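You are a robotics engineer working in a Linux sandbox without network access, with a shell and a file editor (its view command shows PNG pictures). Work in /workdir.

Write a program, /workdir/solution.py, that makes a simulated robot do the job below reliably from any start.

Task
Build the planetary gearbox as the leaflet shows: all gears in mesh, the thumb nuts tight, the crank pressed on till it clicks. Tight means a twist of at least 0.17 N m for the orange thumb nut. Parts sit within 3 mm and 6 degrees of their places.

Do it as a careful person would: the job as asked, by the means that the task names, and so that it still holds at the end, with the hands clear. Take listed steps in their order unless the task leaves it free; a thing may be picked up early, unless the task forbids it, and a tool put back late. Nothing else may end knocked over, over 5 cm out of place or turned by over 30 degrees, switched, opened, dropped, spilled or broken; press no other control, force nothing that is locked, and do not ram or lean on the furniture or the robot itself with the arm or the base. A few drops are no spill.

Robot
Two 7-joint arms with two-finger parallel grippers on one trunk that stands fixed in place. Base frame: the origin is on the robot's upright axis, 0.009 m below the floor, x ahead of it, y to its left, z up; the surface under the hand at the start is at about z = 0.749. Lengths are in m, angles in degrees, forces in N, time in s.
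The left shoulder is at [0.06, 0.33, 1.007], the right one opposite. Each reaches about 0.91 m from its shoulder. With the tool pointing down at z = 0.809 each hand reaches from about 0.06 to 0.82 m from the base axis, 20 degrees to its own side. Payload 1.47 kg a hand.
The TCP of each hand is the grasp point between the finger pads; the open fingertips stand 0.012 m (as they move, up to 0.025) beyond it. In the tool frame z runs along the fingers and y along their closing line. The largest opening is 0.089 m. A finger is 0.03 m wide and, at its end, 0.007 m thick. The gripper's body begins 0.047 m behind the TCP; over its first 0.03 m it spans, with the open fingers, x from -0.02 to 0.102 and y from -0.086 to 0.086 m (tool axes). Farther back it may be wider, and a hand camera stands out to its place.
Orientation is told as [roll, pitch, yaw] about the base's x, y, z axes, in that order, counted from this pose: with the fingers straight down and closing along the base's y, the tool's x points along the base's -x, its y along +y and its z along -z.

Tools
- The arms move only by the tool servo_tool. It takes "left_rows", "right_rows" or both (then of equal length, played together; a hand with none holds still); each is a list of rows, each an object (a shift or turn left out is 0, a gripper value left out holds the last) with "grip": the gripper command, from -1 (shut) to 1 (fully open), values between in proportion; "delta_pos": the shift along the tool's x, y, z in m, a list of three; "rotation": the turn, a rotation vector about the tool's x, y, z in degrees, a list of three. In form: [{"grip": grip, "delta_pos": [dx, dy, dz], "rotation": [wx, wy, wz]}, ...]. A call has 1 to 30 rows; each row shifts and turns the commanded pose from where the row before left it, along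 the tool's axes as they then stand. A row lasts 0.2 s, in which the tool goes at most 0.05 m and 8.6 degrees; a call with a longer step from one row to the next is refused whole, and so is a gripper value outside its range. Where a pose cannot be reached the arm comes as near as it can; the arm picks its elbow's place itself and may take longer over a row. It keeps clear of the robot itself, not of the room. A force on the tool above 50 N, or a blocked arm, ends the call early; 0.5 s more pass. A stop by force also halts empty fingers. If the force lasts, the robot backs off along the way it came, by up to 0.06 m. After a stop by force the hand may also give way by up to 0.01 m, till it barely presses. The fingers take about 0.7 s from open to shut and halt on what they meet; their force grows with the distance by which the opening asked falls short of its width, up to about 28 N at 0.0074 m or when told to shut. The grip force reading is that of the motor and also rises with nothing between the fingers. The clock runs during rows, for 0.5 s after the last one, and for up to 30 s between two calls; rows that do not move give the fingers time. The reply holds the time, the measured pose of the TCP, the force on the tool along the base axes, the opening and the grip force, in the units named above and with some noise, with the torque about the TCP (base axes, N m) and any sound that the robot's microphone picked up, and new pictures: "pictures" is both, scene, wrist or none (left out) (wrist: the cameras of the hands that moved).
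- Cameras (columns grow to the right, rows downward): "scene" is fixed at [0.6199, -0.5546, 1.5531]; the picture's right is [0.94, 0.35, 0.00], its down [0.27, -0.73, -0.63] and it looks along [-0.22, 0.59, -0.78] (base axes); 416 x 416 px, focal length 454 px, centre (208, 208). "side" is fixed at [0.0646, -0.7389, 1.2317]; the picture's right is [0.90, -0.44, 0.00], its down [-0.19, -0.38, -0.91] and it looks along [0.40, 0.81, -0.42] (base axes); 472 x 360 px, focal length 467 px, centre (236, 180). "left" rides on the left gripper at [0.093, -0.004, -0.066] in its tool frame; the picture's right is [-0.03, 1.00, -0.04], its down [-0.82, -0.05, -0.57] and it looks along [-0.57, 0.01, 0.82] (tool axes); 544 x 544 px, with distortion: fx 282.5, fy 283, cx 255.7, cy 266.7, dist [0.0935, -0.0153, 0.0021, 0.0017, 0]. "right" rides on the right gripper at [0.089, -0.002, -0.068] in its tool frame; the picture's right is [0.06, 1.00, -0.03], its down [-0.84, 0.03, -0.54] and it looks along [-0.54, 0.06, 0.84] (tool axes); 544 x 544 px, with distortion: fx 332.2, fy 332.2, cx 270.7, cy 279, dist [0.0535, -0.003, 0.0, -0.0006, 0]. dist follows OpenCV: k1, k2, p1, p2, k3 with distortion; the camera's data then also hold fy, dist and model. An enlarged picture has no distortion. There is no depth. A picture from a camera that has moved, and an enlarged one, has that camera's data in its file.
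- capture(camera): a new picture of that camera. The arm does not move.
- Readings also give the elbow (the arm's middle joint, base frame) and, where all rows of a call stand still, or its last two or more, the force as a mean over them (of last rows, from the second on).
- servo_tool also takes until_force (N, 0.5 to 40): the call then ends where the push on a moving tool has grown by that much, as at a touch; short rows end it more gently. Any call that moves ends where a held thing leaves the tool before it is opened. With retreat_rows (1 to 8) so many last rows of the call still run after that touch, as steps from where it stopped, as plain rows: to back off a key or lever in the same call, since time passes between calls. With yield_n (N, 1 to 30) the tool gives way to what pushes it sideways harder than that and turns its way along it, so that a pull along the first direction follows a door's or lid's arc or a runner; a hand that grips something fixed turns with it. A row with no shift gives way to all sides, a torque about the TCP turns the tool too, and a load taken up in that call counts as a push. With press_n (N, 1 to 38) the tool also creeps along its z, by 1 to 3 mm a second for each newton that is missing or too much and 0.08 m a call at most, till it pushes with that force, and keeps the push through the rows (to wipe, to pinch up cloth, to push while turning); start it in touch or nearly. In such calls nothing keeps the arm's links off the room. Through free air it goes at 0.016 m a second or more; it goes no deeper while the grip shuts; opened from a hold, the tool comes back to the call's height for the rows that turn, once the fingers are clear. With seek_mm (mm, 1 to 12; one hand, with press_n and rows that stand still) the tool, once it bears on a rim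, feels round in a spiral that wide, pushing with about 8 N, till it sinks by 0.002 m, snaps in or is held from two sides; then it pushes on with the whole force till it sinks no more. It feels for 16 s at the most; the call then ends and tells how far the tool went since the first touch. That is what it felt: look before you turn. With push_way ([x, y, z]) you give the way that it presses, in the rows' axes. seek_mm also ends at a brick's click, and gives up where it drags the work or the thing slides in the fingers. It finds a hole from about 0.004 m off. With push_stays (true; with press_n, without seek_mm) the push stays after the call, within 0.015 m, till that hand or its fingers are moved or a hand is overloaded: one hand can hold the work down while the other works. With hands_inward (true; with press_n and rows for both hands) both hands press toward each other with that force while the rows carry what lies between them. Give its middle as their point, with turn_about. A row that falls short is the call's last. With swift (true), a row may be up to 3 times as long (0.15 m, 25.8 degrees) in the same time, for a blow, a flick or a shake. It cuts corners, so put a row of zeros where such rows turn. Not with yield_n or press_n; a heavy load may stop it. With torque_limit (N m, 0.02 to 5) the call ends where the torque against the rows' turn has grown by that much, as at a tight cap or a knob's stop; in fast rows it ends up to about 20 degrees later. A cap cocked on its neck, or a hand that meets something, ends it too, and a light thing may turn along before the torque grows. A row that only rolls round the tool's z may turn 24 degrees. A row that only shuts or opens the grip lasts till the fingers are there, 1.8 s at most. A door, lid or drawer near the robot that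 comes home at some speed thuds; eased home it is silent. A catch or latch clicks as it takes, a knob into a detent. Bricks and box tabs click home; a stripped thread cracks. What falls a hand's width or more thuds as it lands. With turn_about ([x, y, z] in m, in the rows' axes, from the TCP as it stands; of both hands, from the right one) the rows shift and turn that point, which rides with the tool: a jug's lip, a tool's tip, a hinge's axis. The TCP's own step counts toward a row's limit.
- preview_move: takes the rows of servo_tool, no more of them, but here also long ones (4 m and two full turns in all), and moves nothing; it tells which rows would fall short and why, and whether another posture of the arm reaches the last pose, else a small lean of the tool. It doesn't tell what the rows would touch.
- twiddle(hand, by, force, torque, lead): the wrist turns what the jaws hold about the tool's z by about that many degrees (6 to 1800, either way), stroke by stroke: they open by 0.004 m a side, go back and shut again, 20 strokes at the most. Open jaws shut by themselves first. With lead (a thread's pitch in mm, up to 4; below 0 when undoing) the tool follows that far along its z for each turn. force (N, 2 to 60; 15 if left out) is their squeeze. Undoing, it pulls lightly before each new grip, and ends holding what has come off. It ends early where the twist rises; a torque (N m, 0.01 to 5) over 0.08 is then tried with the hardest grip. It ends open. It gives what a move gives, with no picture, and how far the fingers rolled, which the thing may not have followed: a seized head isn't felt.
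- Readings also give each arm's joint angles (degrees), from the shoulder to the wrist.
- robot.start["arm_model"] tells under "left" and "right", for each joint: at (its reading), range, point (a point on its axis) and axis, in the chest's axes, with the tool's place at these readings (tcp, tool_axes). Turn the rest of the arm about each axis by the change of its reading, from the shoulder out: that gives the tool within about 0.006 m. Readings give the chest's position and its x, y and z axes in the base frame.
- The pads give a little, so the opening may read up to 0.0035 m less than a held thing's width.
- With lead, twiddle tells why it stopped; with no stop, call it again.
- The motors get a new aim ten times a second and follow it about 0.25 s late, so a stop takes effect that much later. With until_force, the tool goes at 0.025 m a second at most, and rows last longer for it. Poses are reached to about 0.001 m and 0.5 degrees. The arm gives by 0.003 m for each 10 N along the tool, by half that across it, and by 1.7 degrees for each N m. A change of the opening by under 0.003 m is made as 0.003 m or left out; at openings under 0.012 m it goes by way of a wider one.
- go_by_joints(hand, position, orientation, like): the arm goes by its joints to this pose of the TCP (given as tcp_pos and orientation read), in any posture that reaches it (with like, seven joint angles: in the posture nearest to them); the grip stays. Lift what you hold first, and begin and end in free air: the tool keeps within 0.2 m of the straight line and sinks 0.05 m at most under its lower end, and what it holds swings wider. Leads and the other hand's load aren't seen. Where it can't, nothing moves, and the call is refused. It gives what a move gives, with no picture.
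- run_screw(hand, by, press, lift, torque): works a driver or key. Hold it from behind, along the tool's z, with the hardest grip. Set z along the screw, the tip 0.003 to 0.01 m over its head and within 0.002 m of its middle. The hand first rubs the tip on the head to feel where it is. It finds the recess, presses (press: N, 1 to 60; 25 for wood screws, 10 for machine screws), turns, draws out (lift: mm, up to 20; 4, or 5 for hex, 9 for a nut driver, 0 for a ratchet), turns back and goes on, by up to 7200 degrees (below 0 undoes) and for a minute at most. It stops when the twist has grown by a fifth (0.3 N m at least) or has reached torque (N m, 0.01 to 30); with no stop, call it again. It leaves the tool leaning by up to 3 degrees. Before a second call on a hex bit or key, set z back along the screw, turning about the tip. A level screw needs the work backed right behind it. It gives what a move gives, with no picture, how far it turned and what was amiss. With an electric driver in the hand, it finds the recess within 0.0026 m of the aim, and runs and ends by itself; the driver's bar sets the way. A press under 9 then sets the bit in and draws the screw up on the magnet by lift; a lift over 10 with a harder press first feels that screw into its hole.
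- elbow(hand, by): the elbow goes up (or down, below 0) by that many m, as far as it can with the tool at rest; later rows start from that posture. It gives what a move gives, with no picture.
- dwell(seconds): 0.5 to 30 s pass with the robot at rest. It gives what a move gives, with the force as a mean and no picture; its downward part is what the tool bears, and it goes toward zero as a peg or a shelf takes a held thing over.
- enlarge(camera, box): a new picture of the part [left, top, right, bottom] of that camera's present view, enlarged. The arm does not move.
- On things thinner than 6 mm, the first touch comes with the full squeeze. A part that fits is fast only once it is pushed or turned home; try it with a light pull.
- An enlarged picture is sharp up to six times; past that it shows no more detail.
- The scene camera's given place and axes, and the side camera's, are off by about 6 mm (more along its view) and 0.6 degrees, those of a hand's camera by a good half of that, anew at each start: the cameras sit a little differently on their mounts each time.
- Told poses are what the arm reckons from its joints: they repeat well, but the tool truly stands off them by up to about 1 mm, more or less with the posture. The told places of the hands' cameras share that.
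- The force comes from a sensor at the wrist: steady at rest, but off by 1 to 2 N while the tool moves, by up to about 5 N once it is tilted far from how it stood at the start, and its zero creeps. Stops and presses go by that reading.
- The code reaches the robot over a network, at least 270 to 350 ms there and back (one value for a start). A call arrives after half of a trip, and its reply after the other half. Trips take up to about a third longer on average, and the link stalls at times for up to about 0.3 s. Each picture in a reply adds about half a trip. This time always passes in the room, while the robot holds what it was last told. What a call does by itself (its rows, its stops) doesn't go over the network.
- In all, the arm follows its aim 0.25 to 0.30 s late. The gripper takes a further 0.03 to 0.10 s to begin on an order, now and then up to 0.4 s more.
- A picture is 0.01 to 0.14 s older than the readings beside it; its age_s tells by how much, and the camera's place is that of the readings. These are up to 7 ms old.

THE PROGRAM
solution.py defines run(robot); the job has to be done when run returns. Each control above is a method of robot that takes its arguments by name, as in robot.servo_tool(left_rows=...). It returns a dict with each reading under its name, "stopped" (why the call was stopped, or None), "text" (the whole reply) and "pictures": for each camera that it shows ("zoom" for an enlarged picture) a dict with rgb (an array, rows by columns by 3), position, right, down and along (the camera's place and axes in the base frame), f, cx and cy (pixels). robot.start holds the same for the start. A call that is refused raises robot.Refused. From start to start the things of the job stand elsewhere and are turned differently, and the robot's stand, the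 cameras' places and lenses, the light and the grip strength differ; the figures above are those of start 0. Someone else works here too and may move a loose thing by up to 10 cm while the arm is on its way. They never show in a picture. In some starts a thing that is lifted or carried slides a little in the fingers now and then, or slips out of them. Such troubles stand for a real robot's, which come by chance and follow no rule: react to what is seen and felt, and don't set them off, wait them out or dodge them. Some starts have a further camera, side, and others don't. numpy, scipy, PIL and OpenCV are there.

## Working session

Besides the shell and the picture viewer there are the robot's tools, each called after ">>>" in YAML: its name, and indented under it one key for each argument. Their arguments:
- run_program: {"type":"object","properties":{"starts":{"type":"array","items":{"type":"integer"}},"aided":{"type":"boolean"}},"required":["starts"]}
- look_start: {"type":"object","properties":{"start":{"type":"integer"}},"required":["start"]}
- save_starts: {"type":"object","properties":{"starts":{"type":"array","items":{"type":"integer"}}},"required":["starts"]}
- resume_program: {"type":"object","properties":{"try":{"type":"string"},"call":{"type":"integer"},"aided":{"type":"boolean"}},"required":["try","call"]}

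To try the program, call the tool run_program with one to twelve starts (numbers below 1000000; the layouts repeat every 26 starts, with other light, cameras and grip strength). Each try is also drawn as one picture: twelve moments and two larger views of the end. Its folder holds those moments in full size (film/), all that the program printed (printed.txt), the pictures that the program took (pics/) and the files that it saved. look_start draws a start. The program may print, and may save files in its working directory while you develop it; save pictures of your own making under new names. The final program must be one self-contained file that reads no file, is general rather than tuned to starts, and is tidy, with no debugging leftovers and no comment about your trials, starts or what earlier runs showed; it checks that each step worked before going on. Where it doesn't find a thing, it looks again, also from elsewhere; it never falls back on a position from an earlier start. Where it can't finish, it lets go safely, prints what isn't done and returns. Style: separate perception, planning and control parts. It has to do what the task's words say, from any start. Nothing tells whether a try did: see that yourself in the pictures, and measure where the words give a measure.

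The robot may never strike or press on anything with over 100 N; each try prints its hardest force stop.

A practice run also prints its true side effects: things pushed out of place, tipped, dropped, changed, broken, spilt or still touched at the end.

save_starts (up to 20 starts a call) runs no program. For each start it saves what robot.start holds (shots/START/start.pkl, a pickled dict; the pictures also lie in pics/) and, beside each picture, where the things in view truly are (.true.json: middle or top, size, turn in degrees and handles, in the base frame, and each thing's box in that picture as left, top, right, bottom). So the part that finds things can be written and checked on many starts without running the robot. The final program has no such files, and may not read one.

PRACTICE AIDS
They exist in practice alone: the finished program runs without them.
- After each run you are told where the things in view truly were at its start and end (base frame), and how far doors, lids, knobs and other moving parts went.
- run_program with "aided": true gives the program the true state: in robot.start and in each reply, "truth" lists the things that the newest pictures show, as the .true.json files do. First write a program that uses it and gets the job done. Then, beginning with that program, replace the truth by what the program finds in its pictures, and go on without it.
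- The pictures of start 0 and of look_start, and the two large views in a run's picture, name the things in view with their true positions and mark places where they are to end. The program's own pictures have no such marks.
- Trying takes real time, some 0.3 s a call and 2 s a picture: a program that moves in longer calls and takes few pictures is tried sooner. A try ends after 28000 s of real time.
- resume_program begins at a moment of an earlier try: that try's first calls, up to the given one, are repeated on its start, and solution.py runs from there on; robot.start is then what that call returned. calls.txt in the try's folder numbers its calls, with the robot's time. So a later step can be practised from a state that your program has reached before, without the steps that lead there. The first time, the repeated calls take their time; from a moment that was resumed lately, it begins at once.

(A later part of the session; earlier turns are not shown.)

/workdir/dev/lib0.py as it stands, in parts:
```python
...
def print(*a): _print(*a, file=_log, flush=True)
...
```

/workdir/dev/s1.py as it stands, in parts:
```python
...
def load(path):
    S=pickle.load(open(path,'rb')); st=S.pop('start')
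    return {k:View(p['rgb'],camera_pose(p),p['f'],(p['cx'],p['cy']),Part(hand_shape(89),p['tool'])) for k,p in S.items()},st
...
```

```bash
cd /workdir && cat > /tmp/sp.py <<'E'
import pickle,glob,numpy as np
np.set_printoptions(precision=2,suppress=True,linewidth=200)
for n in range(0,100):
    d=pickle.load(open(f'shots/{n}/start.pkl','rb'))
    if n<26 or n in(27,53,79) or max(abs(d['left_joint angles'][2]),abs(d['right_joint angles'][2]))>50:
        print(n,np.array(d['left_tcp_pos']),np.round(d['left_joint angles']).astype(int),np.array(d['right_tcp_pos']),np.round(d['right_joint angles']).astype(int))
print(d['arm_model']['left']['range'])
E
python3 /tmp/sp.py; for r in runs/04[356]_start*; do echo $r $(grep -A1 "PARK" $r/log.txt | grep servo | head -2 | sed 's/.* J /J /' | tr '\n' ' '); done
```

```text
0 [0.36 0.15 1.11] [  63  -26  -24  117  -10   88 -138] [ 0.37 -0.12  1.09] [  57  -22  -19  116   -7   84 -140]
1 [0.45 0.11 1.05] [  29   -6    0  110    0   76 -150] [ 0.42 -0.37  1.02] [-56 -30  40 129  20  76 155]
2 [0.43 0.17 1.04] [  52  -16  -24  119   -7   76 -150] [ 0.48 -0.24  0.99] [  94  -33  -68  121  -32   75 -141]
3 [0.39 0.25 1.09] [  47  -31  -25  122  -12   86 -154] [ 0.38 -0.1   1.06] [  52  -18  -14  119   -4   79 -140]
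4 [0.46 0.03 1.05] [  27    5   10   98   -1   78 -142] [ 0.41 -0.45  1.07] [-58 -25  30 121  12  81 148]
5 [0.4  0.24 1.09] [  70  -35  -39  120  -21   89 -143] [ 0.44 -0.15  0.99] [  67  -15  -38  124  -10   68 -147]
6 [0.44 0.14 1.06] [  38  -10  -10  112   -2   78 -152] [ 0.46 -0.24  1.05] [  90  -35  -59  116  -30   85 -140]
7 [0.47 0.26 1.  ] [  92  -38  -66  121  -35   80 -140] [ 0.44 -0.14  1.07] [  64  -13  -34  112   -7   79 -147]
8 [0.44 0.13 1.06] [  55  -10  -25  111   -4   78 -149] [ 0.45 -0.25  1.03] [  88  -40  -58  121  -33   83 -139]
9 [0.45 0.11 1.02] [  35   -6   -6  116   -1   71 -150] [ 0.43 -0.18  1.04] [  66  -20  -37  121  -13   76 -146]
10 [0.4  0.23 1.03] [  70  -33  -42  128  -22   79 -142] [ 0.37 -0.11  1.07] [  54  -19  -16  118   -5   81 -140]
11 [ 0.46 -0.08  1.02] [  44   19    3   84   -1   77 -133] [ 0.34 -0.53  1.11] [-53 -26  14 118   6  87 139]
12 [0.44 0.15 1.06] [  49  -13  -21  114   -5   78 -150] [ 0.47 -0.32  1.03] [  85  -41  -63  118  -36   85 -147]
13 [0.35 0.17 1.1 ] [  60  -32  -23  122  -12   88 -139] [ 0.36 -0.15  1.08] [  61  -28  -23  122  -11   84 -138]
14 [0.43 0.17 1.02] [  39  -14  -14  123   -4   71 -153] [ 0.43 -0.17  1.07] [  66  -19  -36  115  -11   81 -147]
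15 [0.38 0.07 1.06] [  38  -12    1  114    0   78 -142] [ 0.55 -0.28  1.01] [ 114  -48  -81  103  -47   88 -140]
16 [0.36 0.16 1.09] [  51  -28  -16  122   -7   85 -143] [ 0.43 -0.18  1.06] [  66  -21  -37  119  -13   79 -146]
17 [0.45 0.12 1.04] [  44   -8  -15  112   -2   75 -150] [ 0.47 -0.27  1.01] [  90  -39  -64  121  -35   80 -142]
18 [0.44 0.15 1.  ] [  48  -12  -21  124   -4   67 -151] [ 0.36 -0.15  1.1 ] [  61  -27  -23  119  -10   86 -139]
19 [0.44 0.15 1.03] [  49  -13  -22  120   -5   72 -150] [ 0.42 -0.2   1.03] [  65  -26  -38  125  -16   76 -146]
20 [0.43 0.17 1.  ] [  51  -16  -25  126   -7   68 -151] [ 0.45 -0.26  1.01] [  88  -42  -60  124  -36   82 -138]
21 [0.45 0.26 1.01] [  75  -30  -54  126  -24   75 -148] [ 0.44 -0.14  1.  ] [  57  -10  -28  121   -5   69 -149]
22 [0.37 0.12 1.09] [  44  -20   -8  116   -3   84 -144] [ 0.4  -0.23  1.09] [  89  -45  -48  118  -32   95 -132]
23 [0.38 0.11 1.08] [  51  -18  -13  116   -4   82 -141] [ 0.43 -0.18  1.04] [  66  -20  -37  120  -12   77 -146]
24 [0.39 0.25 1.06] [  68  -39  -39  126  -24   86 -143] [ 0.44 -0.15  1.01] [  66  -13  -37  121   -8   70 -147]
25 [0.45 0.09 1.02] [  31   -3    0  111    0   72 -148] [ 0.4  -0.23  1.05] [  64  -32  -37  126  -19   82 -145]
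27 [0.45 0.09 1.02] [  25   -2    7  112    0   71 -148] [ 0.43 -0.29  1.07] [  82  -44  -52  118  -33   92 -142]
31 [0.48 0.24 1.  ] [  79  -18  -60  121  -16   69 -154] [ 0.45 -0.12  1.02] [  40   -7  -11  117   -1   70 -150]
32 [0.45 0.23 1.03] [  75  -24  -51  121  -19   75 -149] [ 0.42 -0.19  1.05] [  66  -23  -37  122  -14   77 -146]
36 [0.36 0.16 1.09] [  65  -30  -26  122  -12   86 -137] [ 0.42 -0.19  1.08] [  94  -35  -53  114  -27   89 -133]
38 [0.43 0.18 1.06] [  73  -23  -42  118  -15   80 -144] [ 0.48 -0.28  1.03] [  90  -37  -65  116  -33   83 -145]
40 [0.43 0.16 1.04] [  51  -15  -24  118   -6   76 -150] [ 0.51 -0.29  1.  ] [  96  -34  -75  115  -33   78 -148]
41 [0.39 0.07 1.07] [  37  -12    1  113    0   79 -141] [ 0.41 -0.21  1.05] [  89  -41  -51  122  -31   87 -132]
43 [0.52 0.23 1.  ] [   8   -1    5  112    0   69 -168] [ 0.57 -0.33  1.01] [ 112  -44  -86   98  -44   87 -149]
44 [0.43 0.18 1.07] [  73  -23  -41  116  -16   83 -144] [ 0.41 -0.22  1.05] [  88  -42  -51  124  -31   86 -132]
49 [0.37 0.14 1.08] [  44  -24  -10  121   -4   82 -144] [ 0.42 -0.21  1.09] [  91  -38  -50  116  -29   91 -133]
50 [0.45 0.29 1.  ] [  86  -45  -61  125  -39   83 -140] [ 0.43 -0.17  1.07] [  65  -19  -36  115  -11   82 -147]
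51 [0.38 0.08 1.05] [  44  -14   -5  117   -1   77 -141] [ 0.42 -0.28  1.03] [  82  -46  -54  126  -36   87 -139]
52 [0.42 0.19 1.02] [  96  -39  -58  123  -33   82 -130] [ 0.38 -0.09  1.06] [  48  -16  -10  117   -3   78 -141]
53 [0.39 0.04 1.06] [  37   -8    4  110    1   78 -139] [ 0.46 -0.36  1.03] [  81  -45  -61  118  -38   88 -150]
55 [0.46 0.28 1.01] [  88  -43  -62  123  -38   82 -140] [ 0.43 -0.16  1.  ] [  67  -17  -38  124  -11   69 -146]
58 [0.47 0.22 0.99] [  45  -10  -29  123   -6   66 -161] [ 0.52 -0.27  0.99] [ 105  -41  -79  112  -40   80 -142]
59 [0.42 0.2  1.07] [  93  -40  -52  118  -31   90 -131] [ 0.44 -0.13  1.03] [  58  -11  -28  117   -5   73 -148]
60 [0.45 0.1  1.01] [  24   -5    6  116    0   69 -150] [ 0.48 -0.31  1.03] [  87  -40  -64  117  -36   84 -147]
62 [0.42 0.19 1.07] [  55  -20  -28  118   -9   80 -150] [ 0.43 -0.18  1.08] [  95  -34  -54  113  -27   89 -133]
64 [0.37 0.12 1.09] [  51  -20  -14  115   -5   84 -141] [ 0.49 -0.33  1.03] [  87  -37  -68  113  -34   84 -152]
67 [0.38 0.07 1.08] [  44  -13   -4  111   -1   82 -141] [ 0.43 -0.31  1.02] [  73  -40  -53  126  -31   82 -148]
73 [0.44 0.3  1.01] [  85  -47  -60  125  -39   84 -140] [ 0.44 -0.14  1.02] [  66  -12  -36  119   -8   72 -147]
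75 [0.38 0.11 1.08] [  51  -19  -13  116   -4   82 -141] [ 0.46 -0.18  1.  ] [ 100  -30  -68  120  -28   74 -137]
76 [0.47 0.26 1.  ] [  91  -40  -65  122  -36   80 -140] [ 0.43 -0.17  1.03] [  66  -19  -37  122  -12   73 -146]
77 [0.38 0.1  1.09] [  57  -17  -18  114   -5   82 -139] [ 0.53 -0.38  1.02] [  99  -54  -72  105  -51   95 -148]
79 [0.39 0.04 1.07] [  38   -8    3  109    0   79 -139] [ 0.39 -0.25  1.05] [  63  -36  -37  128  -21   83 -145]
85 [0.45 0.29 1.  ] [  86  -45  -61  125  -39   83 -140] [ 0.43 -0.16  1.02] [  66  -16  -37  122  -10   72 -146]
86 [0.44 0.15 1.07] [  90  -23  -53  112  -19   82 -138] [ 0.44 -0.23  1.  ] [  91  -39  -61  124  -34   79 -136]
90 [0.37 0.12 1.08] [  52  -21  -15  118   -5   82 -141] [ 0.47 -0.28  1.03] [  88  -39  -62  118  -34   84 -144]
91 [0.45 0.1  1.01] [  30   -5    0  115    0   70 -150] [ 0.47 -0.21  1.03] [  96  -31  -65  116  -28   80 -140]
93 [0.45 0.09 1.02] [  25   -3    7  111    0   72 -149] [ 0.46 -0.3   0.99] [  84  -41  -65  124  -37   79 -145]
98 [0.45 0.12 1.01] [  39   -7  -10  118   -1   69 -150] [ 0.42 -0.2   1.07] [  92  -38  -52  118  -29   88 -132]
[[-175.0, 175.0], [-116.0, 118.0], [-175.0, 175.0], [-3.0, 181.0], [-175.0, 175.0], [-95.0, 178.0], [-175.0, 175.0]]
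runs/043_start19 J 0 -38 -22 122 -14 94 -49 J 10 -41 -28 122 -18 96 -44
runs/043_start20 J 1 -39 -23 122 -14 94 -48 J 24 -47 -34 121 -24 100 -35
runs/043_start23 J -2 -38 -21 122 -13 94 -50 J 10 -41 -28 122 -18 96 -43
runs/043_start26 J 12 -42 -29 121 -19 97 -42 J 11 -42 -28 122 -18 96 -43
runs/043_start27 J -20 -35 -10 122 -6 92 -58 J 21 -46 -33 121 -23 99 -37
runs/043_start28 J 14 -43 -30 122 -20 97 -41 J 6 -40 -26 122 -16 95 -46
runs/043_start29 J -8 -37 -18 122 -10 93 -53 J -15 -36 -13 122 -8 93 -56
runs/043_start31 J 17 -44 -31 121 -21 98 -40 J -8 -37 -18 122 -11 93 -52
runs/043_start32 J 16 -44 -30 121 -20 97 -40 J 10 -42 -28 122 -18 96 -43
runs/043_start36 J 8 -41 -27 122 -17 96 -44 J 27 -49 -35 121 -26 101 -33
runs/043_start38 J 14 -43 -30 122 -20 97 -41 J 22 -46 -33 121 -24 100 -36
runs/043_start59 J 28 -49 -36 121 -26 101 -33 J 6 -40 -26 122 -16 95 -45
runs/045_start30 J -7 -37 -18 122 -10 93 -52 J -33 -32 0 121 0 91 -42
runs/045_start34 J 14 -43 -30 122 -20 97 -41 J 9 -41 -27 122 -18 96 -44
runs/045_start35 J -9 -36 -17 122 -10 93 -53 J 12 -42 -29 122 -19 96 -43
runs/045_start39 J 13 -43 -29 122 -19 97 -42 J 10 -42 -28 122 -18 96 -43
runs/045_start40 J 1 -39 -23 122 -14 94 -48 J 23 -46 -33 121 -24 99 -36
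runs/045_start42 J 13 -42 -29 121 -19 97 -42 J 10 -42 -28 122 -18 96 -43
runs/045_start43 J -29 -35 -4 123 -2 92 -62 J 27 -48 -35 121 -26 101 -33
runs/045_start47 J -13 -36 -14 122 -8 93 -55 J -12 -36 -15 122 -9 93 -55
runs/045_start48 J -8 -37 -18 122 -11 93 -52 J 10 -41 -28 122 -18 96 -43
runs/045_start50 J 23 -47 -34 121 -24 100 -35 J 10 -42 -28 122 -18 96 -43
runs/046_start34 J 14 -43 -30 121 -20 97 -41 J 10 -42 -28 122 -18 96 -44
runs/046_start39 J 13 -43 -29 122 -19 97 -42 J 10 -42 -28 122 -18 96 -43
runs/046_start40 J 1 -39 -23 122 -14 94 -48 J 22 -46 -33 121 -24 99 -36
runs/046_start44 J 14 -43 -30 122 -20 97 -41 J 25 -48 -34 121 -25 100 -35
runs/046_start45 J 13 -43 -29 122 -19 97 -42 J 11 -42 -28 122 -18 96 -43
runs/046_start46 J 14 -43 -30 121 -20 97 -41 J 10 -41 -28 122 -18 96 -43
runs/046_start49 J -7 -37 -18 122 -11 94 -52 J 26 -48 -35 121 -26 101 -34
runs/046_start51 J -7 -37 -18 122 -11 93 -52 J 22 -46 -33 121 -23 99 -36
runs/046_start53 J -12 -36 -15 122 -9 93 -55 J 132 -93 -22 102 -70 156 -175
runs/046_start54 J 7 -40 -26 122 -17 96 -45 J 26 -48 -35 121 -25 100 -34
runs/046_start55 J 24 -47 -34 121 -25 100 -35 J 11 -42 -28 122 -18 96 -43
runs/046_start57 J 15 -43 -30 122 -20 97 -40 J 10 -42 -28 122 -18 96 -43
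```

```bash
cd /workdir && cat dev/sub.py; cat dev/xlib.py | head -40; dev/D 046 200 | head -60; dev/T 046_start44 | head -30; grep -l crack runs/046*/log.txt
```

```text
import glob
def _p(f): return glob.glob('/workdir/src/%s*'%f)[0] if '/' not in f else f
def sub(f,a,b):
    p=_p(f); s=open(p).read(); assert s.count(a)==1,(s.count(a),a); open(p,'w').write(s.replace(a,b))
def between(f,a,b,new):
    """replaces from a up to (not including) b"""
    p=_p(f); s=open(p).read(); assert s.count(a)==1,(s.count(a),a); i=s.index(a); j=s.index(b,i+1) if b else len(s); open(p,'w').write(s[:i]+new+s[j:])
Z = {'delta_pos': [0, 0, 0]}
def take(self, seat):
    part = sorted(self.bench.loose(seat.shape), key=lambda part: length(part.middle - seat.point))
    plans = [(p, self.planner.fitting(p, seat.goals())) for p in part]
    part, transfer = min([p for p in plans if p[1]], key=lambda plan: plan[1].cost + 0.3 * (plan[1].reach is not self.arm.reach))
    self.pick(part, transfer); return part, transfer.goal, self.arm
def where(self, seat, tag):
    p = self.arm.pose @ self.arm.load.held
    log('>>', tag, 'off', np.round((place_of(p) - seat.point) * 1e3, 2).tolist())
def inhand(self):
    arm = self.arm; p, held, w = arm.load
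    view = arm.look(apply(arm.pose @ held, p.shape.middle), p.shape.radius + 0.009)
    fit = refine([view], p.shape, arm.pose @ held, np.array([1 * MM, 0.6 * MM, 1 * MM, 2, 10, 4]), axes=arm.pose[:3, :3])
    if fit.score > 0.5: arm.load = arm.load._replace(held=inverse(arm.pose) @ fit.pose)
def spiral(r, n, turns):
    pts = [np.zeros(3)] + [r * min(1, 2.0 * (i + 1) / n) * toward(360 * turns * i / n) for i in range(n - 1)] + [np.zeros(3)]
    return [{'delta_pos': (b - a).tolist()} for a, b in itertools.pairwise(pts)]
start34 seated 19 1037/1808 wall 3643 relays 21 | 564[12]:spacer does not go in; 856[18]:no crank can be got at; 906[18]:no crank can be got at; 956[18]:no crank can be got at; 1004[18]:crank has left fingers
start39 seated 19 797/1466 wall 3071 relays 5 | 330[6]:planet gear has left fingers; 397[8]:planet gear has left fingers
start40 seated 19 815/1420 wall 3057 relays 1 | 356[5]:ring gear has left fingers; 373[5]:ring gear sits badly in fingers
start44 seated 19 781/1418 wall 2970 relays 1 | 205[0]:bearing is not home
start45 seated 19 755/1326 wall 2895 relays 2 | 399[10]:spacer has left fingers
start46 seated 19 839/1437 wall 2947 relays 4 | 
start49 seated 19 779/1388 wall 2708 relays 6 | 473[12]:spacer has left fingers
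start51 seated 19 765/1399 wall 3105 relays 3 | 
start53 seated 0 6/14 wall 15 relays 0 | 6[0]:an arm stopped on its way up; CRASH File "solution.py", line 2167, in withdraw if self.arm.holding: ^^^^^^^^^^^^^^^^ AttributeError: 'NoneType' object has no attribute 'holding' 
start54 seated 19 733/1327 wall 2894 relays 3 | 424[11]:spacer is not between fingers as planned
start55 seated 19 820/1594 wall 3375 relays 3 | 289[4]:bearing is not between fingers as planned; 335[5]:ring gear has left fingers
start57 seated 19 792/1461 wall 3016 relays 3 | 217[2]:bearing is not between fingers as planned; 516[13]:bridge has left fingers; 535[13]:bridge has left fingers
start44 605 strokes 8 stops 1 -6 11 14 11 18 18 23 23 27 26 28 20 22 26 32 32 0
start44 670 strokes 16 stops 2 -10 10 17 15 17 17 20 22 28 25 27 1
start44 728 strokes 24 stops 3 10 16 19 16 22 21 19 30 31 37 1
```

```bash
cd /workdir && cat dev/T; for s in 34 39 40 45 46 49 51 54 55 57; do dev/T 046_start$s; done; W=170 dev/L 046_34 830 1037 "SETBACK|PICK|SET_DOWN|SHIFT|FETCH|SEATED" | head -70
```

```text
#!/usr/bin/env python3
import sys,glob,re
for d in sorted(glob.glob('/workdir/runs/%s*'%sys.argv[1]),key=lambda d:int(d.split('start')[1])):
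    on=False; st=0; strokes=0
    for l in open(d+'/log.txt'):
        if 'RUN_DOWN' in l: strokes=0; st=0
        if 'torque_limit' in l: strokes+=1; st+='torque grew' in l
        if 'TIGHTEN' in l: on=True; T=[]; c=l.split('/')[0]
        elif on and 'servo' in l: T.append(round(100*float(re.search(r' T(-?[\d.]+)',l)[1])))
        elif on:
            on=False
            if max(T)>int(sys.argv[2] if len(sys.argv)>2 else 7): print(d.split('_')[-1],c,'strokes',strokes,'stops',st,*T)
start34 672 strokes 8 stops 1 5 12 11 17 14 25 25 30 32 1
start34 740 strokes 16 stops 2 -9 12 21 22 20 23 24 25 33 2
start34 790 strokes 25 stops 3 13 10 8 22 23 23 23 29 23 36 3
start39 604 strokes 8 stops 1 4 5 13 19 14 17 22 23 31 27 29 1
start39 669 strokes 16 stops 2 -8 8 16 15 18 15 29 20 28 24 0
start39 733 strokes 24 stops 3 3 3 9 13 22 18 25 26 32 29 2
start40 660 strokes 8 stops 1 3 12 9 12 22 23 28 23 35 1
start40 708 strokes 16 stops 2 6 12 8 20 23 20 26 27 22 31 0
start40 757 strokes 24 stops 3 -3 7 10 13 16 17 19 22 21 26 28 26 38 1
start45 573 strokes 8 stops 1 0 9 10 13 15 18 23 22 25 24 34 1
start45 641 strokes 17 stops 2 -3 15 16 20 16 24 19 32 31 1
start45 689 strokes 25 stops 3 -9 15 17 9 14 23 21 21 32 22 38 1
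start46 674 strokes 8 stops 1 0 8 13 14 11 20 18 18 25 25 25 33 -1
start46 728 strokes 16 stops 2 -1 9 11 8 19 21 23 21 24 -3
start46 781 strokes 24 stops 3 -3 8 13 15 12 16 15 16 20 19 20 24 29 35 -2
start49 605 strokes 8 stops 1 3 7 15 19 15 20 26 31 32 1
start49 661 strokes 16 stops 2 2 13 13 17 18 21 15 26 28 30 29 1
start49 722 strokes 24 stops 3 -5 15 8 17 18 17 22 22 24 29 15 27 38 2
start51 606 strokes 8 stops 1 9 17 16 20 21 23 27 24 30 24 33 2
start51 656 strokes 16 stops 2 -1 9 15 14 18 24 24 23 30 34 1
start51 706 strokes 24 stops 3 7 12 10 13 17 17 20 20 27 23 29 28 32 0
start54 574 strokes 8 stops 1 3 6 8 11 11 18 20 24 30 27 -1
start54 623 strokes 16 stops 2 7 4 17 20 20 15 29 27 29 25 1
start54 672 strokes 24 stops 3 0 14 17 16 17 23 24 26 23 22 29 24 23 18 34 28 0
start55 642 strokes 8 stops 1 -2 13 11 10 12 13 20 23 12 8 22 30 20 27 26 30 33 0
start55 699 strokes 16 stops 2 0 12 13 9 18 13 26 20 31 36 0
start55 751 strokes 24 stops 3 -5 9 5 6 16 18 22 23 26 29 30 -1
start57 629 strokes 8 stops 1 -4 7 6 18 14 17 26 30 29 29 1
start57 681 strokes 16 stops 2 0 10 15 13 17 15 19 23 21 27 24 27 23 1
start57 734 strokes 24 stops 3 7 14 13 15 15 19 19 30 30 14 29 29 33 1
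833 SET_DOWN
836 SHIFT_ANY 
836 SHIFT_PART crank(507.7 -422.8 10.0 y22.1 t89.1) T(R c1.3 open70 goal(427.9 -422.8 10.0 y22.1 t89.1))
836 PICK crank(507.7 -422.8 10.0 y22.1 t89.1) T(R c1.3 open70 goal(427.9 -422.8 10.0 y22.1 t89.1)) (427.9 -422.8 10.0 y22.1 t89.1)
843 SET_DOWN
846 SHIFT_ANY 
846 SHIFT_PART crank(428.3 -422.8 10.0 y22.0 t89.2) T(R c1.3 open70 goal(467.9 -422.8 10.0 y22.0 t89.2))
846 PICK crank(428.3 -422.8 10.0 y22.0 t89.2) T(R c1.3 open70 goal(467.9 -422.8 10.0 y22.0 t89.2)) (467.9 -422.8 10.0 y22.0 t89.2)
853 SET_DOWN
856 SETBACK no crank can be got at
856 FETCH seat:crank[597.3 -67.6 70.1]
856 SHIFT_ANY 
856 SHIFT_PART crank(468.2 -422.7 10.0 y21.9 t89.2) T(R c1.2 open70 goal(428.0 -422.7 10.0 y21.9 t89.2))
856 PICK crank(468.2 -422.7 10.0 y21.9 t89.2) T(R c1.2 open70 goal(428.0 -422.7 10.0 y21.9 t89.2)) (428.0 -422.7 10.0 y21.9 t89.2)
863 SET_DOWN
866 SHIFT_ANY 
866 SHIFT_PART crank(428.0 -423.2 10.0 y21.8 t89.1) T(R c1.3 open70 goal(458.0 -422.7 10.0 y21.8 t89.1))
866 PICK crank(428.0 -423.2 10.0 y21.8 t89.1) T(R c1.3 open70 goal(458.0 -422.7 10.0 y21.8 t89.1)) (458.0 -422.7 10.0 y21.8 t89.1)
873 SET_DOWN
876 SHIFT_ANY 
876 SHIFT_PART crank(458.0 -422.9 10.0 y21.8 t89.1) T(R c1.2 open70 goal(428.0 -422.7 10.0 y21.8 t89.1))
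876 PICK crank(458.0 -422.9 10.0 y21.8 t89.1) T(R c1.2 open70 goal(428.0 -422.7 10.0 y21.8 t89.1)) (428.0 -422.7 10.0 y21.8 t89.1)
883 SET_DOWN
886 SHIFT_ANY 
886 SHIFT_PART crank(427.9 -422.7 10.0 y21.9 t89.3) T(R c1.3 open70 goal(457.9 -422.7 10.0 y21.9 t89.3))
886 PICK crank(427.9 -422.7 10.0 y21.9 t89.3) T(R c1.3 open70 goal(457.9 -422.7 10.0 y21.9 t89.3)) (457.9 -422.7 10.0 y21.9 t89.3)
893 SET_DOWN
896 SHIFT_ANY 
896 SHIFT_PART crank(458.1 -423.0 10.0 y21.8 t89.3) T(R c1.2 open70 goal(428.0 -422.7 10.0 y21.8 t89.3))
896 PICK crank(458.1 -423.0 10.0 y21.8 t89.3) T(R c1.2 open70 goal(428.0 -422.7 10.0 y21.8 t89.3)) (428.0 -422.7 10.0 y21.8 t89.3)
903 SET_DOWN
906 SETBACK no crank can be got at
906 FETCH seat:crank[597.3 -67.6 70.1]
906 SHIFT_ANY 
906 SHIFT_PART crank(428.0 -422.6 10.0 y21.8 t89.2) T(R c1.3 open70 goal(468.0 -422.7 10.0 y21.8 t89.2))
906 PICK crank(428.0 -422.6 10.0 y21.8 t89.2) T(R c1.3 open70 goal(468.0 -422.7 10.0 y21.8 t89.2)) (468.0 -422.7 10.0 y21.8 t89.2)
913 SET_DOWN
916 SHIFT_ANY 
916 SHIFT_PART crank(468.2 -423.3 10.0 y22.1 t89.2) T(R c1.2 open70 goal(427.9 -422.8 10.0 y22.1 t89.2))
916 PICK crank(468.2 -423.3 10.0 y22.1 t89.2) T(R c1.2 open70 goal(427.9 -422.8 10.0 y22.1 t89.2)) (427.9 -422.8 10.0 y22.1 t89.2)
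923 SET_DOWN
926 SHIFT_ANY 
926 SHIFT_PART crank(427.7 -423.1 10.0 y22.1 t89.0) T(R c1.3 open70 goal(457.9 -422.8 10.0 y22.1 t89.0))
926 PICK crank(427.7 -423.1 10.0 y22.1 t89.0) T(R c1.3 open70 goal(457.9 -422.8 10.0 y22.1 t89.0)) (457.9 -422.8 10.0 y22.1 t89.0)
933 SET_DOWN
936 SHIFT_ANY 
936 SHIFT_PART crank(458.2 -422.6 10.0 y22.0 t89.2) T(R c1.2 open70 goal(427.9 -422.7 10.0 y22.0 t89.2))
936 PICK crank(458.2 -422.6 10.0 y22.0 t89.2) T(R c1.2 open70 goal(427.9 -422.7 10.0 y22.0 t89.2)) (427.9 -422.7 10.0 y22.0 t89.2)
943 SET_DOWN
946 SHIFT_ANY 
946 SHIFT_PART crank(428.2 -422.9 10.0 y21.8 t89.3) T(R c1.3 open70 goal(468.0 -422.6 10.0 y21.8 t89.3))
946 PICK crank(428.2 -422.9 10.0 y21.8 t89.3) T(R c1.3 open70 goal(468.0 -422.6 10.0 y21.8 t89.3)) (468.0 -422.6 10.0 y21.8 t89.3)
953 SET_DOWN
956 SETBACK no crank can be got at
956 FETCH seat:crank[597.3 -67.6 70.1]
956 SHIFT_ANY 
956 SHIFT_PART crank(467.8 -423.1 10.0 y21.7 t89.2) T(R c1.3 open70 goal(428.0 -422.6 10.0 y21.7 t89.2))
956 PICK crank(467.8 -423.1 10.0 y21.7 t89.2) T(R c1.3 open70 goal(428.0 -422.6 10.0 y21.7 t89.2)) (428.0 -422.6 10.0 y21.7 t89.2)
963 SET_DOWN
966 SHIFT_ANY 
966 SHIFT_PART crank(428.3 -422.6 10.0 y21.6 t89.2) T(R c1.3 open70 goal(468.0 -422.6 10.0 y21.6 t89.2))
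966 PICK crank(428.3 -422.6 10.0 y21.6 t89.2) T(R c1.3 open70 goal(468.0 -422.6 10.0 y21.6 t89.2)) (468.0 -422.6 10.0 y21.6 t89.2)
973 SET_DOWN
976 SHIFT_ANY 
976 SHIFT_PART crank(468.2 -422.2 10.0 y21.6 t89.4) T(R c1.3 open70 goal(428.0 -422.6 10.0 y21.6 t89.4))
976 PICK crank(468.2 -422.2 10.0 y21.6 t89.4) T(R c1.3 open70 goal(428.0 -422.6 10.0 y21.6 t89.4)) (428.0 -422.6 10.0 y21.6 t89.4)
983 SET_DOWN
986 SHIFT_ANY 
986 SHIFT_PART crank(428.7 -422.6 10.0 y21.5 t89.3) T(R c1.3 open70 goal(468.0 -422.6 10.0 y21.5 t89.3))
986 PICK crank(428.7 -422.6 10.0 y21.5 t89.3) T(R c1.3 open70 goal(468.0 -422.6 10.0 y21.5 t89.3)) (468.0 -422.6 10.0 y21.5 t89.3)
```

```bash
cd /workdir && cat src/60_plan.py src/65_leaflet.py
```

```text
# ----------------------------------------------------------------------------------------------------------------
# Planning: grasps, places to set things down, viewpoints and routes
# ----------------------------------------------------------------------------------------------------------------

Grasp = namedtuple('Grasp', 'tool width cost')  # tool is the hand's pose in the frame of the part
Transfer = namedtuple('Transfer', 'cost reach grasp opening goal')

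STRAIGHT, LEANING, FOR_RIGHTING = (0,), (0, 15, 25, 35, 45, -15), (-10, -17, -25)
WIDEST_LEAN = 57


def grasps_over(floor, posed, hold, leans, thorough):
    """The ways to shut the jaws on a hold with their closing line level and their tips just at a floor.
    posed is the part's pose above the plane from which the floor is counted."""
    contacts = apply(posed, [np.r_[hold.at, z] * MM for z in np.linspace(hold.low, hold.high, 8)])
    tip, lines = fingertip(hold.width * MM), np.array(hold.lines) @ posed[:3, :3].T
    off_centre = thorough or tilt_of(posed) > 1
    for yaw, lean in itertools.product(heading(lines[np.abs(lines[:, 2]) < 0.135]) - 90, leans):
        axes, found = hand_pose(0, yaw, lean), []
        for slide in range(-16, 17, 4 if thorough else 2) if lean or off_centre else (0,):
            point = contacts.mean(axis=0) + slide * MM * toward(yaw)
            point[2] = floor + 15 * MM * abs(axes[2, 0])
            tool = placed(axes, point - tip * axes[:3, 2])
            local = apply(inverse(tool), contacts)
            bite = np.minimum(15 * MM - np.abs(local[:, 0]), tip - local[:, 2]).max()
            if bite > 2.5 * MM:
                cost = hold.drawback + 4 * MM / bite + abs(lean) / 50
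                found.append(Grasp(inverse(posed) @ tool, hold.width * MM, cost))
        yield from sorted(found, key=lambda grasp: grasp.cost)[:None if off_centre else 1]


def grasps(part, leans, to_fit=False, thorough=False):
    """The ways to take a part: square to it unless it is much tilted, and square to the bench unless it is level.
    The pads go as low as they may; a thorough list also has the grasps that are shallow or off their middle."""
    tilt, on_floor = tilt_of(part.pose), shift(-np.r_[part.middle[:2], part.bottom]) @ part.pose
    for hold, short in itertools.product(HOLDS[part.shape], (0, 2.5, 6, 10, 15, 20) if thorough else (0,)):
        if tilt < 50 and not (to_fit and hold.drawback):
            yield from grasps_over((hold.low + short) * MM, np.eye(4), hold, leans, thorough)
        if tilt > 8 and not to_fit:
            yield from grasps_over((1.6 + short) * MM, on_floor, hold, leans, thorough)


def poised(shape, attitude, grasp):
    """The pose over the origin in which to let go of a part that is turned and held so, as low as the fingers
    allow; and how far the part then falls."""
    foot = apply(attitude, shape.corners)[:, 2].min()
    fingers = apply(attitude @ grasp.tool, box_corners(hand_boxes(grasp.width)))[:, 2].min() - 1 * MM
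    return shift(-np.r_[apply(attitude, shape.middle)[:2], min(foot, fingers)]) @ attitude, max(foot - fingers, 0.0)


def facing(tool, mount, point, distance, slant):
    """The tool moved so that its camera has a point at this distance, and at this angle toward the fingers."""
    return shift(point - apply(tool, place_of(mount) + distance * turn(y=-slant)[:3, 2])) @ tool


def lean_of(tool):
    return np.degrees(np.arctan2(tool[2, 0], -tool[2, 2]))


class Planner:
    def __init__(self, bench, reaches):
        self.bench, self.reaches = bench, reaches
        self.failures = []

    def wariness(self, reach, tool):
        """The cost of a pose for being like one in which something went wrong."""
        return sum(max(0.0, 1 - length(turn_of(inverse(pose) @ tool)) / 50)
                   for failed, pose in self.failures
                   if failed is reach and length((place_of(pose) - place_of(tool))[:2]) < 0.03)

    def obstacles(self, but=None):
        """Points on everything that stands on the bench, and the room to be left round each if that can be done."""
        parts = np.vstack([np.empty((0, 3))] + [part.cloud for part in self.bench.parts if part is not but])
        return np.vstack([parts, self.bench.clutter]), np.r_[np.zeros(len(parts)), [12 * MM] * len(self.bench.clutter)]

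    def clearance(self, reach, tool, boxes, obstacles):
        """How far the hand's boxes and the forearm keep from the obstacles and the bench; fingers may skim it."""
        points, room = obstacles
        slack = np.where(boxes[:, 1, 2] > -0.005, 0, 3 * MM)
        middles, halves = boxes.mean(axis=1), np.ptp(boxes, axis=1) / 2
        undersides = apply(tool, middles)[:, 2] - halves @ np.abs(tool[2, :3]) - slack
        gaps = [0.03 * (undersides.min() > self.bench.table), undersides[slack > 0].min() - self.bench.table]
        close = (np.abs(points[:, :2] - tool[:2, 3]).max(axis=1) < 0.22) & (points[:, 2] > undersides.min() - 0.04)
        local, heights, local_room = apply(inverse(tool), points[close]), points[close, 2], room[close]
        for middle, half, underside, margin in zip(middles, halves, undersides, slack):
            tall = heights > underside - 0.04
            spare = length(np.maximum(np.abs(local[tall] - middle) - half, 0)) - local_room[tall]
            gaps.append(np.maximum(spare, (spare + 0.7 * local_room[tall]) / 3).min(initial=1) - margin)
        joints = (*reach.joints(tool), apply(tool, [0, 0, -0.2]))
        lowest = min(joint[2] for joint in joints) - reach.GIRTH
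        tall = points[points[:, 2] > lowest - 0.03]
        gaps += [distance_to_segment(tall, *link).min(initial=1) - reach.GIRTH for link in itertools.pairwise(joints)]
        return min(*gaps, lowest - self.bench.table)

    def crowding(self, reach, tool, gap, obstacles):
        clearance = self.clearance(reach, tool, hand_boxes(gap), obstacles)
        return (3 * MM / clearance) ** 2 if clearance > 1 * MM else np.inf

    def picks(self, part, options):
        """The workable ways to pick a part up, as transfers without a goal, the cheapest first."""
        obstacles, found = self.obstacles(but=part), []
        own = part.cloud, np.zeros(len(part.shape.cloud))
        for grasp, reach in itertools.product(options, self.reaches):
            tool = part.pose @ grasp.tool
            cost = grasp.cost + reach.strain(tool)
            if cost < np.inf and self.clearance(reach, tool, hand_boxes(grasp.width + 6 * MM), own) > 1 * MM:
                for spare, penalty in ((14 * MM, 0.0), (7 * MM, 0.4)):
                    crowding = self.crowding(reach, tool, grasp.width + spare, obstacles)
                    total = cost + crowding + penalty + self.wariness(reach, tool)
                    found.append(Transfer(total, reach, grasp, grasp.width + spare, None))
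                    if crowding < 0.4:
                        break
        return sorted((pick for pick in found if pick.cost < np.inf), key=lambda pick: pick.cost)

    def cheapest(self, part, transfers):
        """The best of the transfers, counting what it takes to put the part at the goal; None if none will do."""
        obstacles, known, best = self.obstacles(but=part), {}, None
        for transfer in sorted(transfers, key=lambda transfer: transfer.cost):
            if best and transfer.cost >= best.cost:
                break
            reach, tool, gap = transfer.reach, transfer.goal @ transfer.grasp.tool, transfer.grasp.width + LETTING_GO
            key = reach, gap, (tool.round(4) + 0.0).tobytes()
            if key not in known:
                known[key] = reach.strain(tool)
                if known[key] < np.inf:
                    known[key] += self.crowding(reach, tool, gap, obstacles) + self.wariness(reach, tool)
            if transfer.cost + known[key] < (best.cost if best else np.inf):
                best = transfer._replace(cost=transfer.cost + known[key])
        return best

    def fitting(self, part, goals):
        """The transfer that takes a part straight to one of the goals."""
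        picks = self.picks(part, grasps(part, STRAIGHT, to_fit=True)) if part.upright else []
        return self.cheapest(part, [
            pick._replace(goal=goal, cost=pick.cost + abs(wrap(yaw_of(goal) - yaw_of(part.pose))) / 1000)
            for pick, goal in itertools.product(picks, goals)])

    def free_spots(self, part, destination):
        """Free places from which an arm can take a part on to its destination, each with a cost."""
        low, high, table = BENCH_LOW, BENCH_HIGH, self.bench.table
        grid = np.mgrid[low[0]:high[0]:0.01, low[1]:high[1]:0.01].reshape(2, -1).T
        room = cKDTree(self.obstacles(but=part)[0][:, :2]).query(grid)[0] - part.shape.radius
        usable = (self.bench.margin(grid) > min(part.shape.radius, 0.04)) & (room > 8 * MM)
        usable &= length(grid - part.middle[:2]) > 0.03
        spots = np.c_[grid, np.full(len(grid), table), 0.015 / room][usable]
        for spot in thinned(spots[np.argsort(spots[:, 3])], [0.06, 0.06, 1, np.inf]):
            onward = min(reach.ease(spot[:3]) + 5 * max(reach.distance(spot[:3]) - 0.57, 0) + reach.ease(destination)
                         for reach in self.reaches)
            if onward < np.inf:
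                yield spot[:3], spot[3] + 2 * onward + length(spot[:3] - part.middle)

    def relay(self, part, destination):
        """The transfer that sets a part down where it is handier: upright if it is nearly so, else as it lies."""
        attitude = turn(z=yaw_of(part.pose)) if tilt_of(part.pose) < 50 else part.pose
        picks = self.picks(part, grasps(part, LEANING)) or self.picks(part, grasps(part, LEANING, thorough=True))
        spots, transfers = list(self.free_spots(part, destination)), []
        for pick in [pick for reach in self.reaches for pick in [pick for pick in picks if pick.reach is reach][:4]]:
            rest, fall = poised(part.shape, attitude, pick.grasp)
            for (spot, cost), yaw in itertools.product(spots, range(-150, 181, 30)):
                goal = level(spot, yaw) @ rest
                cost += abs(yaw) / 500 + fall / (3 * MM) + 1 - goal[:3, 2] @ toward(pick.reach.bearing(spot))
                transfers.append(pick._replace(goal=goal, cost=pick.cost + cost))
        return self.cheapest(part, transfers)

    def righting(self, part, destination):
        """The transfer that turns a lying part so nearly upright that it settles on its foot, or one that is upside
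        down on to its side."""
        spots, transfers = list(self.free_spots(part, destination)), []
        crosswise = [grasp for grasp in grasps(part, FOR_RIGHTING) if abs(grasp.tool[2, 1]) < 0.5]
        picks = {(pick.reach, pick.grasp.tool.tobytes()): pick for pick in reversed(self.picks(part, crosswise))}
        for pick in picks.values():
            axis = pick.grasp.tool[2, :3]
            short = np.degrees(np.arctan2(axis[0], -axis[2])) % 360 - WIDEST_LEAN
            tool = hand_pose(0, 180, WIDEST_LEAN + min(short, 0))
            rest, fall = poised(part.shape, tool @ inverse(pick.grasp.tool), pick.grasp)
            if short < 102 and fall < 8 * MM:
                transfers += [pick._replace(goal=level(spot, pick.reach.bearing(spot) + aside) @ rest,
                                            cost=pick.cost + cost + max(short, 0) / 20 + fall / (3 * MM))
                              for (spot, cost), aside in itertools.product(spots, (0, -12, 12))]
        return self.cheapest(part, transfers)

    def handier(self, part, destination):
        lies_free = not part.upright and not self.bench.is_astray(part)
        return (lies_free and self.righting(part, destination)) or self.relay(part, destination)

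    def awkwardness(self, base_pose):
        """The strain of working over the studs of a base that stands so."""
        studs = apply(base_pose, [np.r_[polar(STUD_CIRCLE, angle), STUD_TOP + 30] * MM for angle in THIRDS])
        return sum(min(reach.ease(stud) for reach in self.reaches) for stud in studs)

    def nearer_base(self):
        """Where the base should stand for the arms to reach all its studs, if that isn't where it is; and the parts
        that are in its way."""
        base, options = self.bench.base, []
        if self.awkwardness(base.pose) < 0.5:
            return None, []
        clouds = {part: part.cloud[:, :2] for part in self.bench.near(base.middle, 0.2, base)}
        for distance, angle in itertools.product((0.01, 0.02, 0.03, 0.04, 0.06, 0.08, 0.12), range(100, 261, 20)):
            point = place_of(base.pose) + distance * toward(angle)
            if length((self.bench.clutter - point)[:, :2]).min(initial=1) > BASE.footprint + 0.02:
                blocking = [part for part, cloud in clouds.items()
                            if length(cloud - point[:2]).min() < BASE.footprint + 0.012]
                for yaw in (0, -20, 20):
                    goal = level(point, yaw_of(base.pose) + yaw)
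                    effort = (distance / 0.07) ** 2 + abs(yaw) / 200 + len(blocking) / 4 + 2 * (distance > 0.045)
                    options.append((self.awkwardness(goal) + effort, goal, blocking))
        return min([(self.awkwardness(base.pose), None, []), *options], key=lambda option: option[0])[1:]

    def swing_room(self, reach, tool, gap, part):
        """How far the hand can roll round a part, back and onward from a pose, in steps of the part's period."""
        obstacles, twist = self.obstacles(but=part), reach.coordinates(tool)[6]

        def is_free(angle):
            pose = tool @ turn(z=angle)
            return abs(twist - angle) < 150 and self.clearance(reach, pose, hand_boxes(gap), obstacles) > 2 * MM

        return [max(itertools.takewhile(is_free, np.arange(1, 11) * way * part.shape.period), key=abs, default=0)
                for way in (-1, 1)]

    def viewpoints(self, reach, mount, point, radius, like, boxes, but=None):
        """Poses from which the hand's camera looks steeply down on a ball, those nearest to a given pose first."""
        obstacles, found = self.obstacles(but), []
        for extra, lean, yaw in itertools.product((0, 0.05, 0.12), (0, 20, 40), range(-160, 181, 20)):
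            distance = max(0.17, 2.4 * radius) + extra
            slant = np.degrees(np.arcsin(radius / distance)) + 4
            tool = hand_pose(0, heading(like[:3, 1]) - 90 + yaw, lean)
            tool = facing(tool, mount, point, distance, slant)
            cost = reach.strain(tool) / 2 + abs(yaw) / 120 + abs(lean - lean_of(like)) / 30 + extra * 8
            if cost < np.inf:
                found.append((cost + self.wariness(reach, tool), tool))
        return (tool for _, tool in sorted(found, key=lambda pair: pair[0])
                if self.clearance(reach, tool, boxes, obstacles) > 15 * MM)

    def round_trip(self, reach, mount, point, boxes):
        """Poses that show the camera a point from all sides and in all parts of its picture."""
        obstacles = self.obstacles()
        for twist, lean, slant, distance in ((-130, 0, 28, 0.21), (-65, 0, 14, 0.19), (0, 25, 35, 0.21),
                                             (0, 0, 25, 0.3), (0, -20, 22, 0.2), (65, 0, 42, 0.24),
                                             (130, 0, 14, 0.19), (130, 0, 40, 0.23)):
            tool = facing(hand_pose(0, reach.bearing(point) + 180 + twist, lean), mount, point, distance, slant)
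            if reach.strain(tool) < np.inf and self.clearance(reach, tool, boxes, obstacles) > 12 * MM:
                yield tool

    def route(self, reach, start, goal, boxes, but=None):
        """The corners of the lowest way up, across and down that keeps clear of everything."""
        obstacles = self.obstacles(but)
        for height in self.bench.table + np.array([0.07, 0.1, 0.13, 0.16, 0.2, 0.25, 0.31, 0.38]):
            first, last = (raised(pose, max(0.0, height - pose[2, 3])) for pose in (start, goal))
            if all(self.clearance(reach, pose, boxes, obstacles) > 12 * MM
                   for pose in (first, *reach.line(first, last, 0.02))):
                break
        return [pose for pose, then in ((first, start), (last, goal)) if pose[2, 3] > then[2, 3] + 1 * MM] + [goal]


# ----------------------------------------------------------------------------------------------------------------
# Planning: the leaflet
# ----------------------------------------------------------------------------------------------------------------

class Seat:
    """Where a part goes: over a point of its host. The heights are those of the part's foot above the bench: at
    entry it meets its pin, at catch it has to be pressed or screwed on, below release the fingers would be in the
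    way, and at height it is home. pin is the shape to aim by, if not the host; yaw tells how to turn the part."""

    def __init__(self, bench, shape, host, at, entry, height, catch=None, release=None, pin=None, yaw=None):
        self.bench, self.shape, self.host, self.at, self.pin = bench, shape, host, np.r_[at, 0] * MM, pin
        self.entry, self.height = entry * MM, height * MM
        self.catch, self.release = (catch or height) * MM, (release or height) * MM
        self.yaw = yaw or (lambda seat: yaw_of(host.pose))
        self.transfer, self.is_fast, self.checks = None, False, 0

    def at_height(self, height):
        return np.r_[apply(self.host.pose, self.at)[:2], self.bench.table + height]

    @property
    def point(self):
        return self.at_height(self.height)

    @property
    def guide(self):
        return Part(self.pin, shift(self.at_height(self.entry - self.pin.height))) if self.pin else self.host

    @property
    def hover(self):
        """The height at which a held part is clear of the studs and doesn't hide its pin."""
        return max(STUD_TOP * MM + 0.02, self.entry + 0.03)

    def goals(self):
        return [level(self.at_height(self.release), self.yaw(self) + angle)
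                for angle in range(0, 360, self.shape.period % 360 or 15)]

    def yaw_near(self, yaw):
        """The turn of the part that fits and is nearest to a given one."""
        if self.shape in (BEARING, SPACER, NUT, CRANK):
            return yaw
        return yaw + wrap(self.yaw(self) - yaw, self.shape.period)

    def way_in(self, yaw, start):
        """The poses through which the part goes down from a height. A planet's teeth have next to no room at the
        ring's wall, so it dips into the ring a little nearer to the middle."""
        inward = 1.2 * MM * toward(heading(self.bench.base.middle - self.point))
        points, dip = [self.at_height(start)], 33 * MM
        if self.shape is PLANET and start > dip + 2 * MM:
            points = [points[0] + inward, self.at_height(dip) + inward, self.at_height(dip - 0.5 * MM)]
        return [level(point, yaw) for point in (*points, self.at_height(self.release))]

    def nudges(self, held):
        """The small changes of aim to try till the part goes in; the first of them leads away from the camera."""
        twist = np.degrees(1 * MM / self.shape.footprint) if self.shape.period in (30, 120) else 0
        return [np.eye(4)] + [level(radius * MM * toward(yaw_of(inverse(held)) + angle), side * twist)
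                              for radius, angles in ((1.0, (180, 0, 90, 270)), (1.8, (225, 135, 45, 315)))
                              for angle, side in zip(angles, (1, -1, -0.5, 0.5))]

    def holds(self, part):
        """Whether a part is home. What is asked of it eases toward the job's limits as it is worked on again."""
        miss, yaw, eased = place_of(part.pose) - self.point, yaw_of(part.pose), min(self.checks, 3)
        return (length(miss[:2]) < 4 * MM and -3 * MM < miss[2] < (1 + 0.4 * eased) * MM
                and tilt_of(part.pose) < 3 + eased
                and (self.shape not in (RING, BRIDGE) or abs(self.yaw_near(yaw) - yaw) < 4))

    def has_caught(self, part):
        """Whether a part sits on the pin and has yet to be pressed or screwed home."""
        miss = place_of(part.pose) - self.point
        return (self.catch > self.height and length(miss[:2]) < 5 * MM and tilt_of(part.pose) < 25
                and -3 * MM < miss[2] < self.catch - self.height + 2 * MM)

    def occupant(self):
        return next((part for part in self.bench.loose(self.shape) if self.holds(part) or self.has_caught(part)), None)


def planet_yaw(seat):
    """The turn that puts a planet's tooth into a gap of the ring, which has three times as many."""
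    ring = seat.bench.fitted(RING)[0].pose
    direction = heading(seat.point - place_of(ring))
    return direction + 3 * (yaw_of(ring) - direction)


def sun_yaw(seat):
    """The turn that gives the sun a gap for each planet's nearest tooth."""
    yaws = [15 + 2 * heading(planet.middle - seat.point) - yaw_of(planet.pose) for planet in seat.bench.fitted(PLANET)]
    return heading(sum(toward(12 * yaw) for yaw in yaws)) / 12


def leaflet(bench):
    """The seats in the leaflet's order."""
    base, shaft_top = bench.base, 80.2
    pins, studs = ([polar(radius, angle) for angle in THIRDS] for radius in (PLANET_CIRCLE, STUD_CIRCLE))
    yield Seat(bench, BEARING, base, AXIS, PIN_TOP, 14.3, catch=38, pin=PIN)
    yield Seat(bench, CARRIER, base, AXIS, PIN_TOP, 15.3, pin=PIN)
    carrier = bench.fitted(CARRIER)[0]
    yield from (Seat(bench, BEARING, carrier, pin, 34.2, 24.6, catch=31) for pin in pins)
    yield Seat(bench, RING, base, AXIS, STUD_TOP, 14.2)
    for bearing in [bearing for bearing in bench.fitted(BEARING) if bearing.host is carrier]:
        yield Seat(bench, PLANET, bearing, AXIS, 38.2, 26.1, yaw=planet_yaw)
    yield Seat(bench, SUN, base, AXIS, PIN_TOP, 24, pin=PIN, yaw=sun_yaw)
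    sun = bench.fitted(SUN)[0]
    yield from (Seat(bench, SPACER, base, stud, STUD_TOP, 38.2, pin=STUD) for stud in studs)
    yield Seat(bench, BRIDGE, base, AXIS, shaft_top, 56.1)
    yield Seat(bench, BEARING, sun, AXIS, shaft_top, 60.1, catch=78, release=65, pin=PIN)
    yield from (Seat(bench, NUT, base, stud, STUD_TOP, 65.3, catch=71, pin=STUD) for stud in studs)
    yield Seat(bench, CRANK, sun, AXIS, shaft_top, 70.1, catch=71.1, pin=PIN)


def next_seat(bench):
    """The first seat that is not filled, or None if the gearbox is built."""
    return next(itertools.islice(leaflet(bench), len(bench.built), None), None)
```

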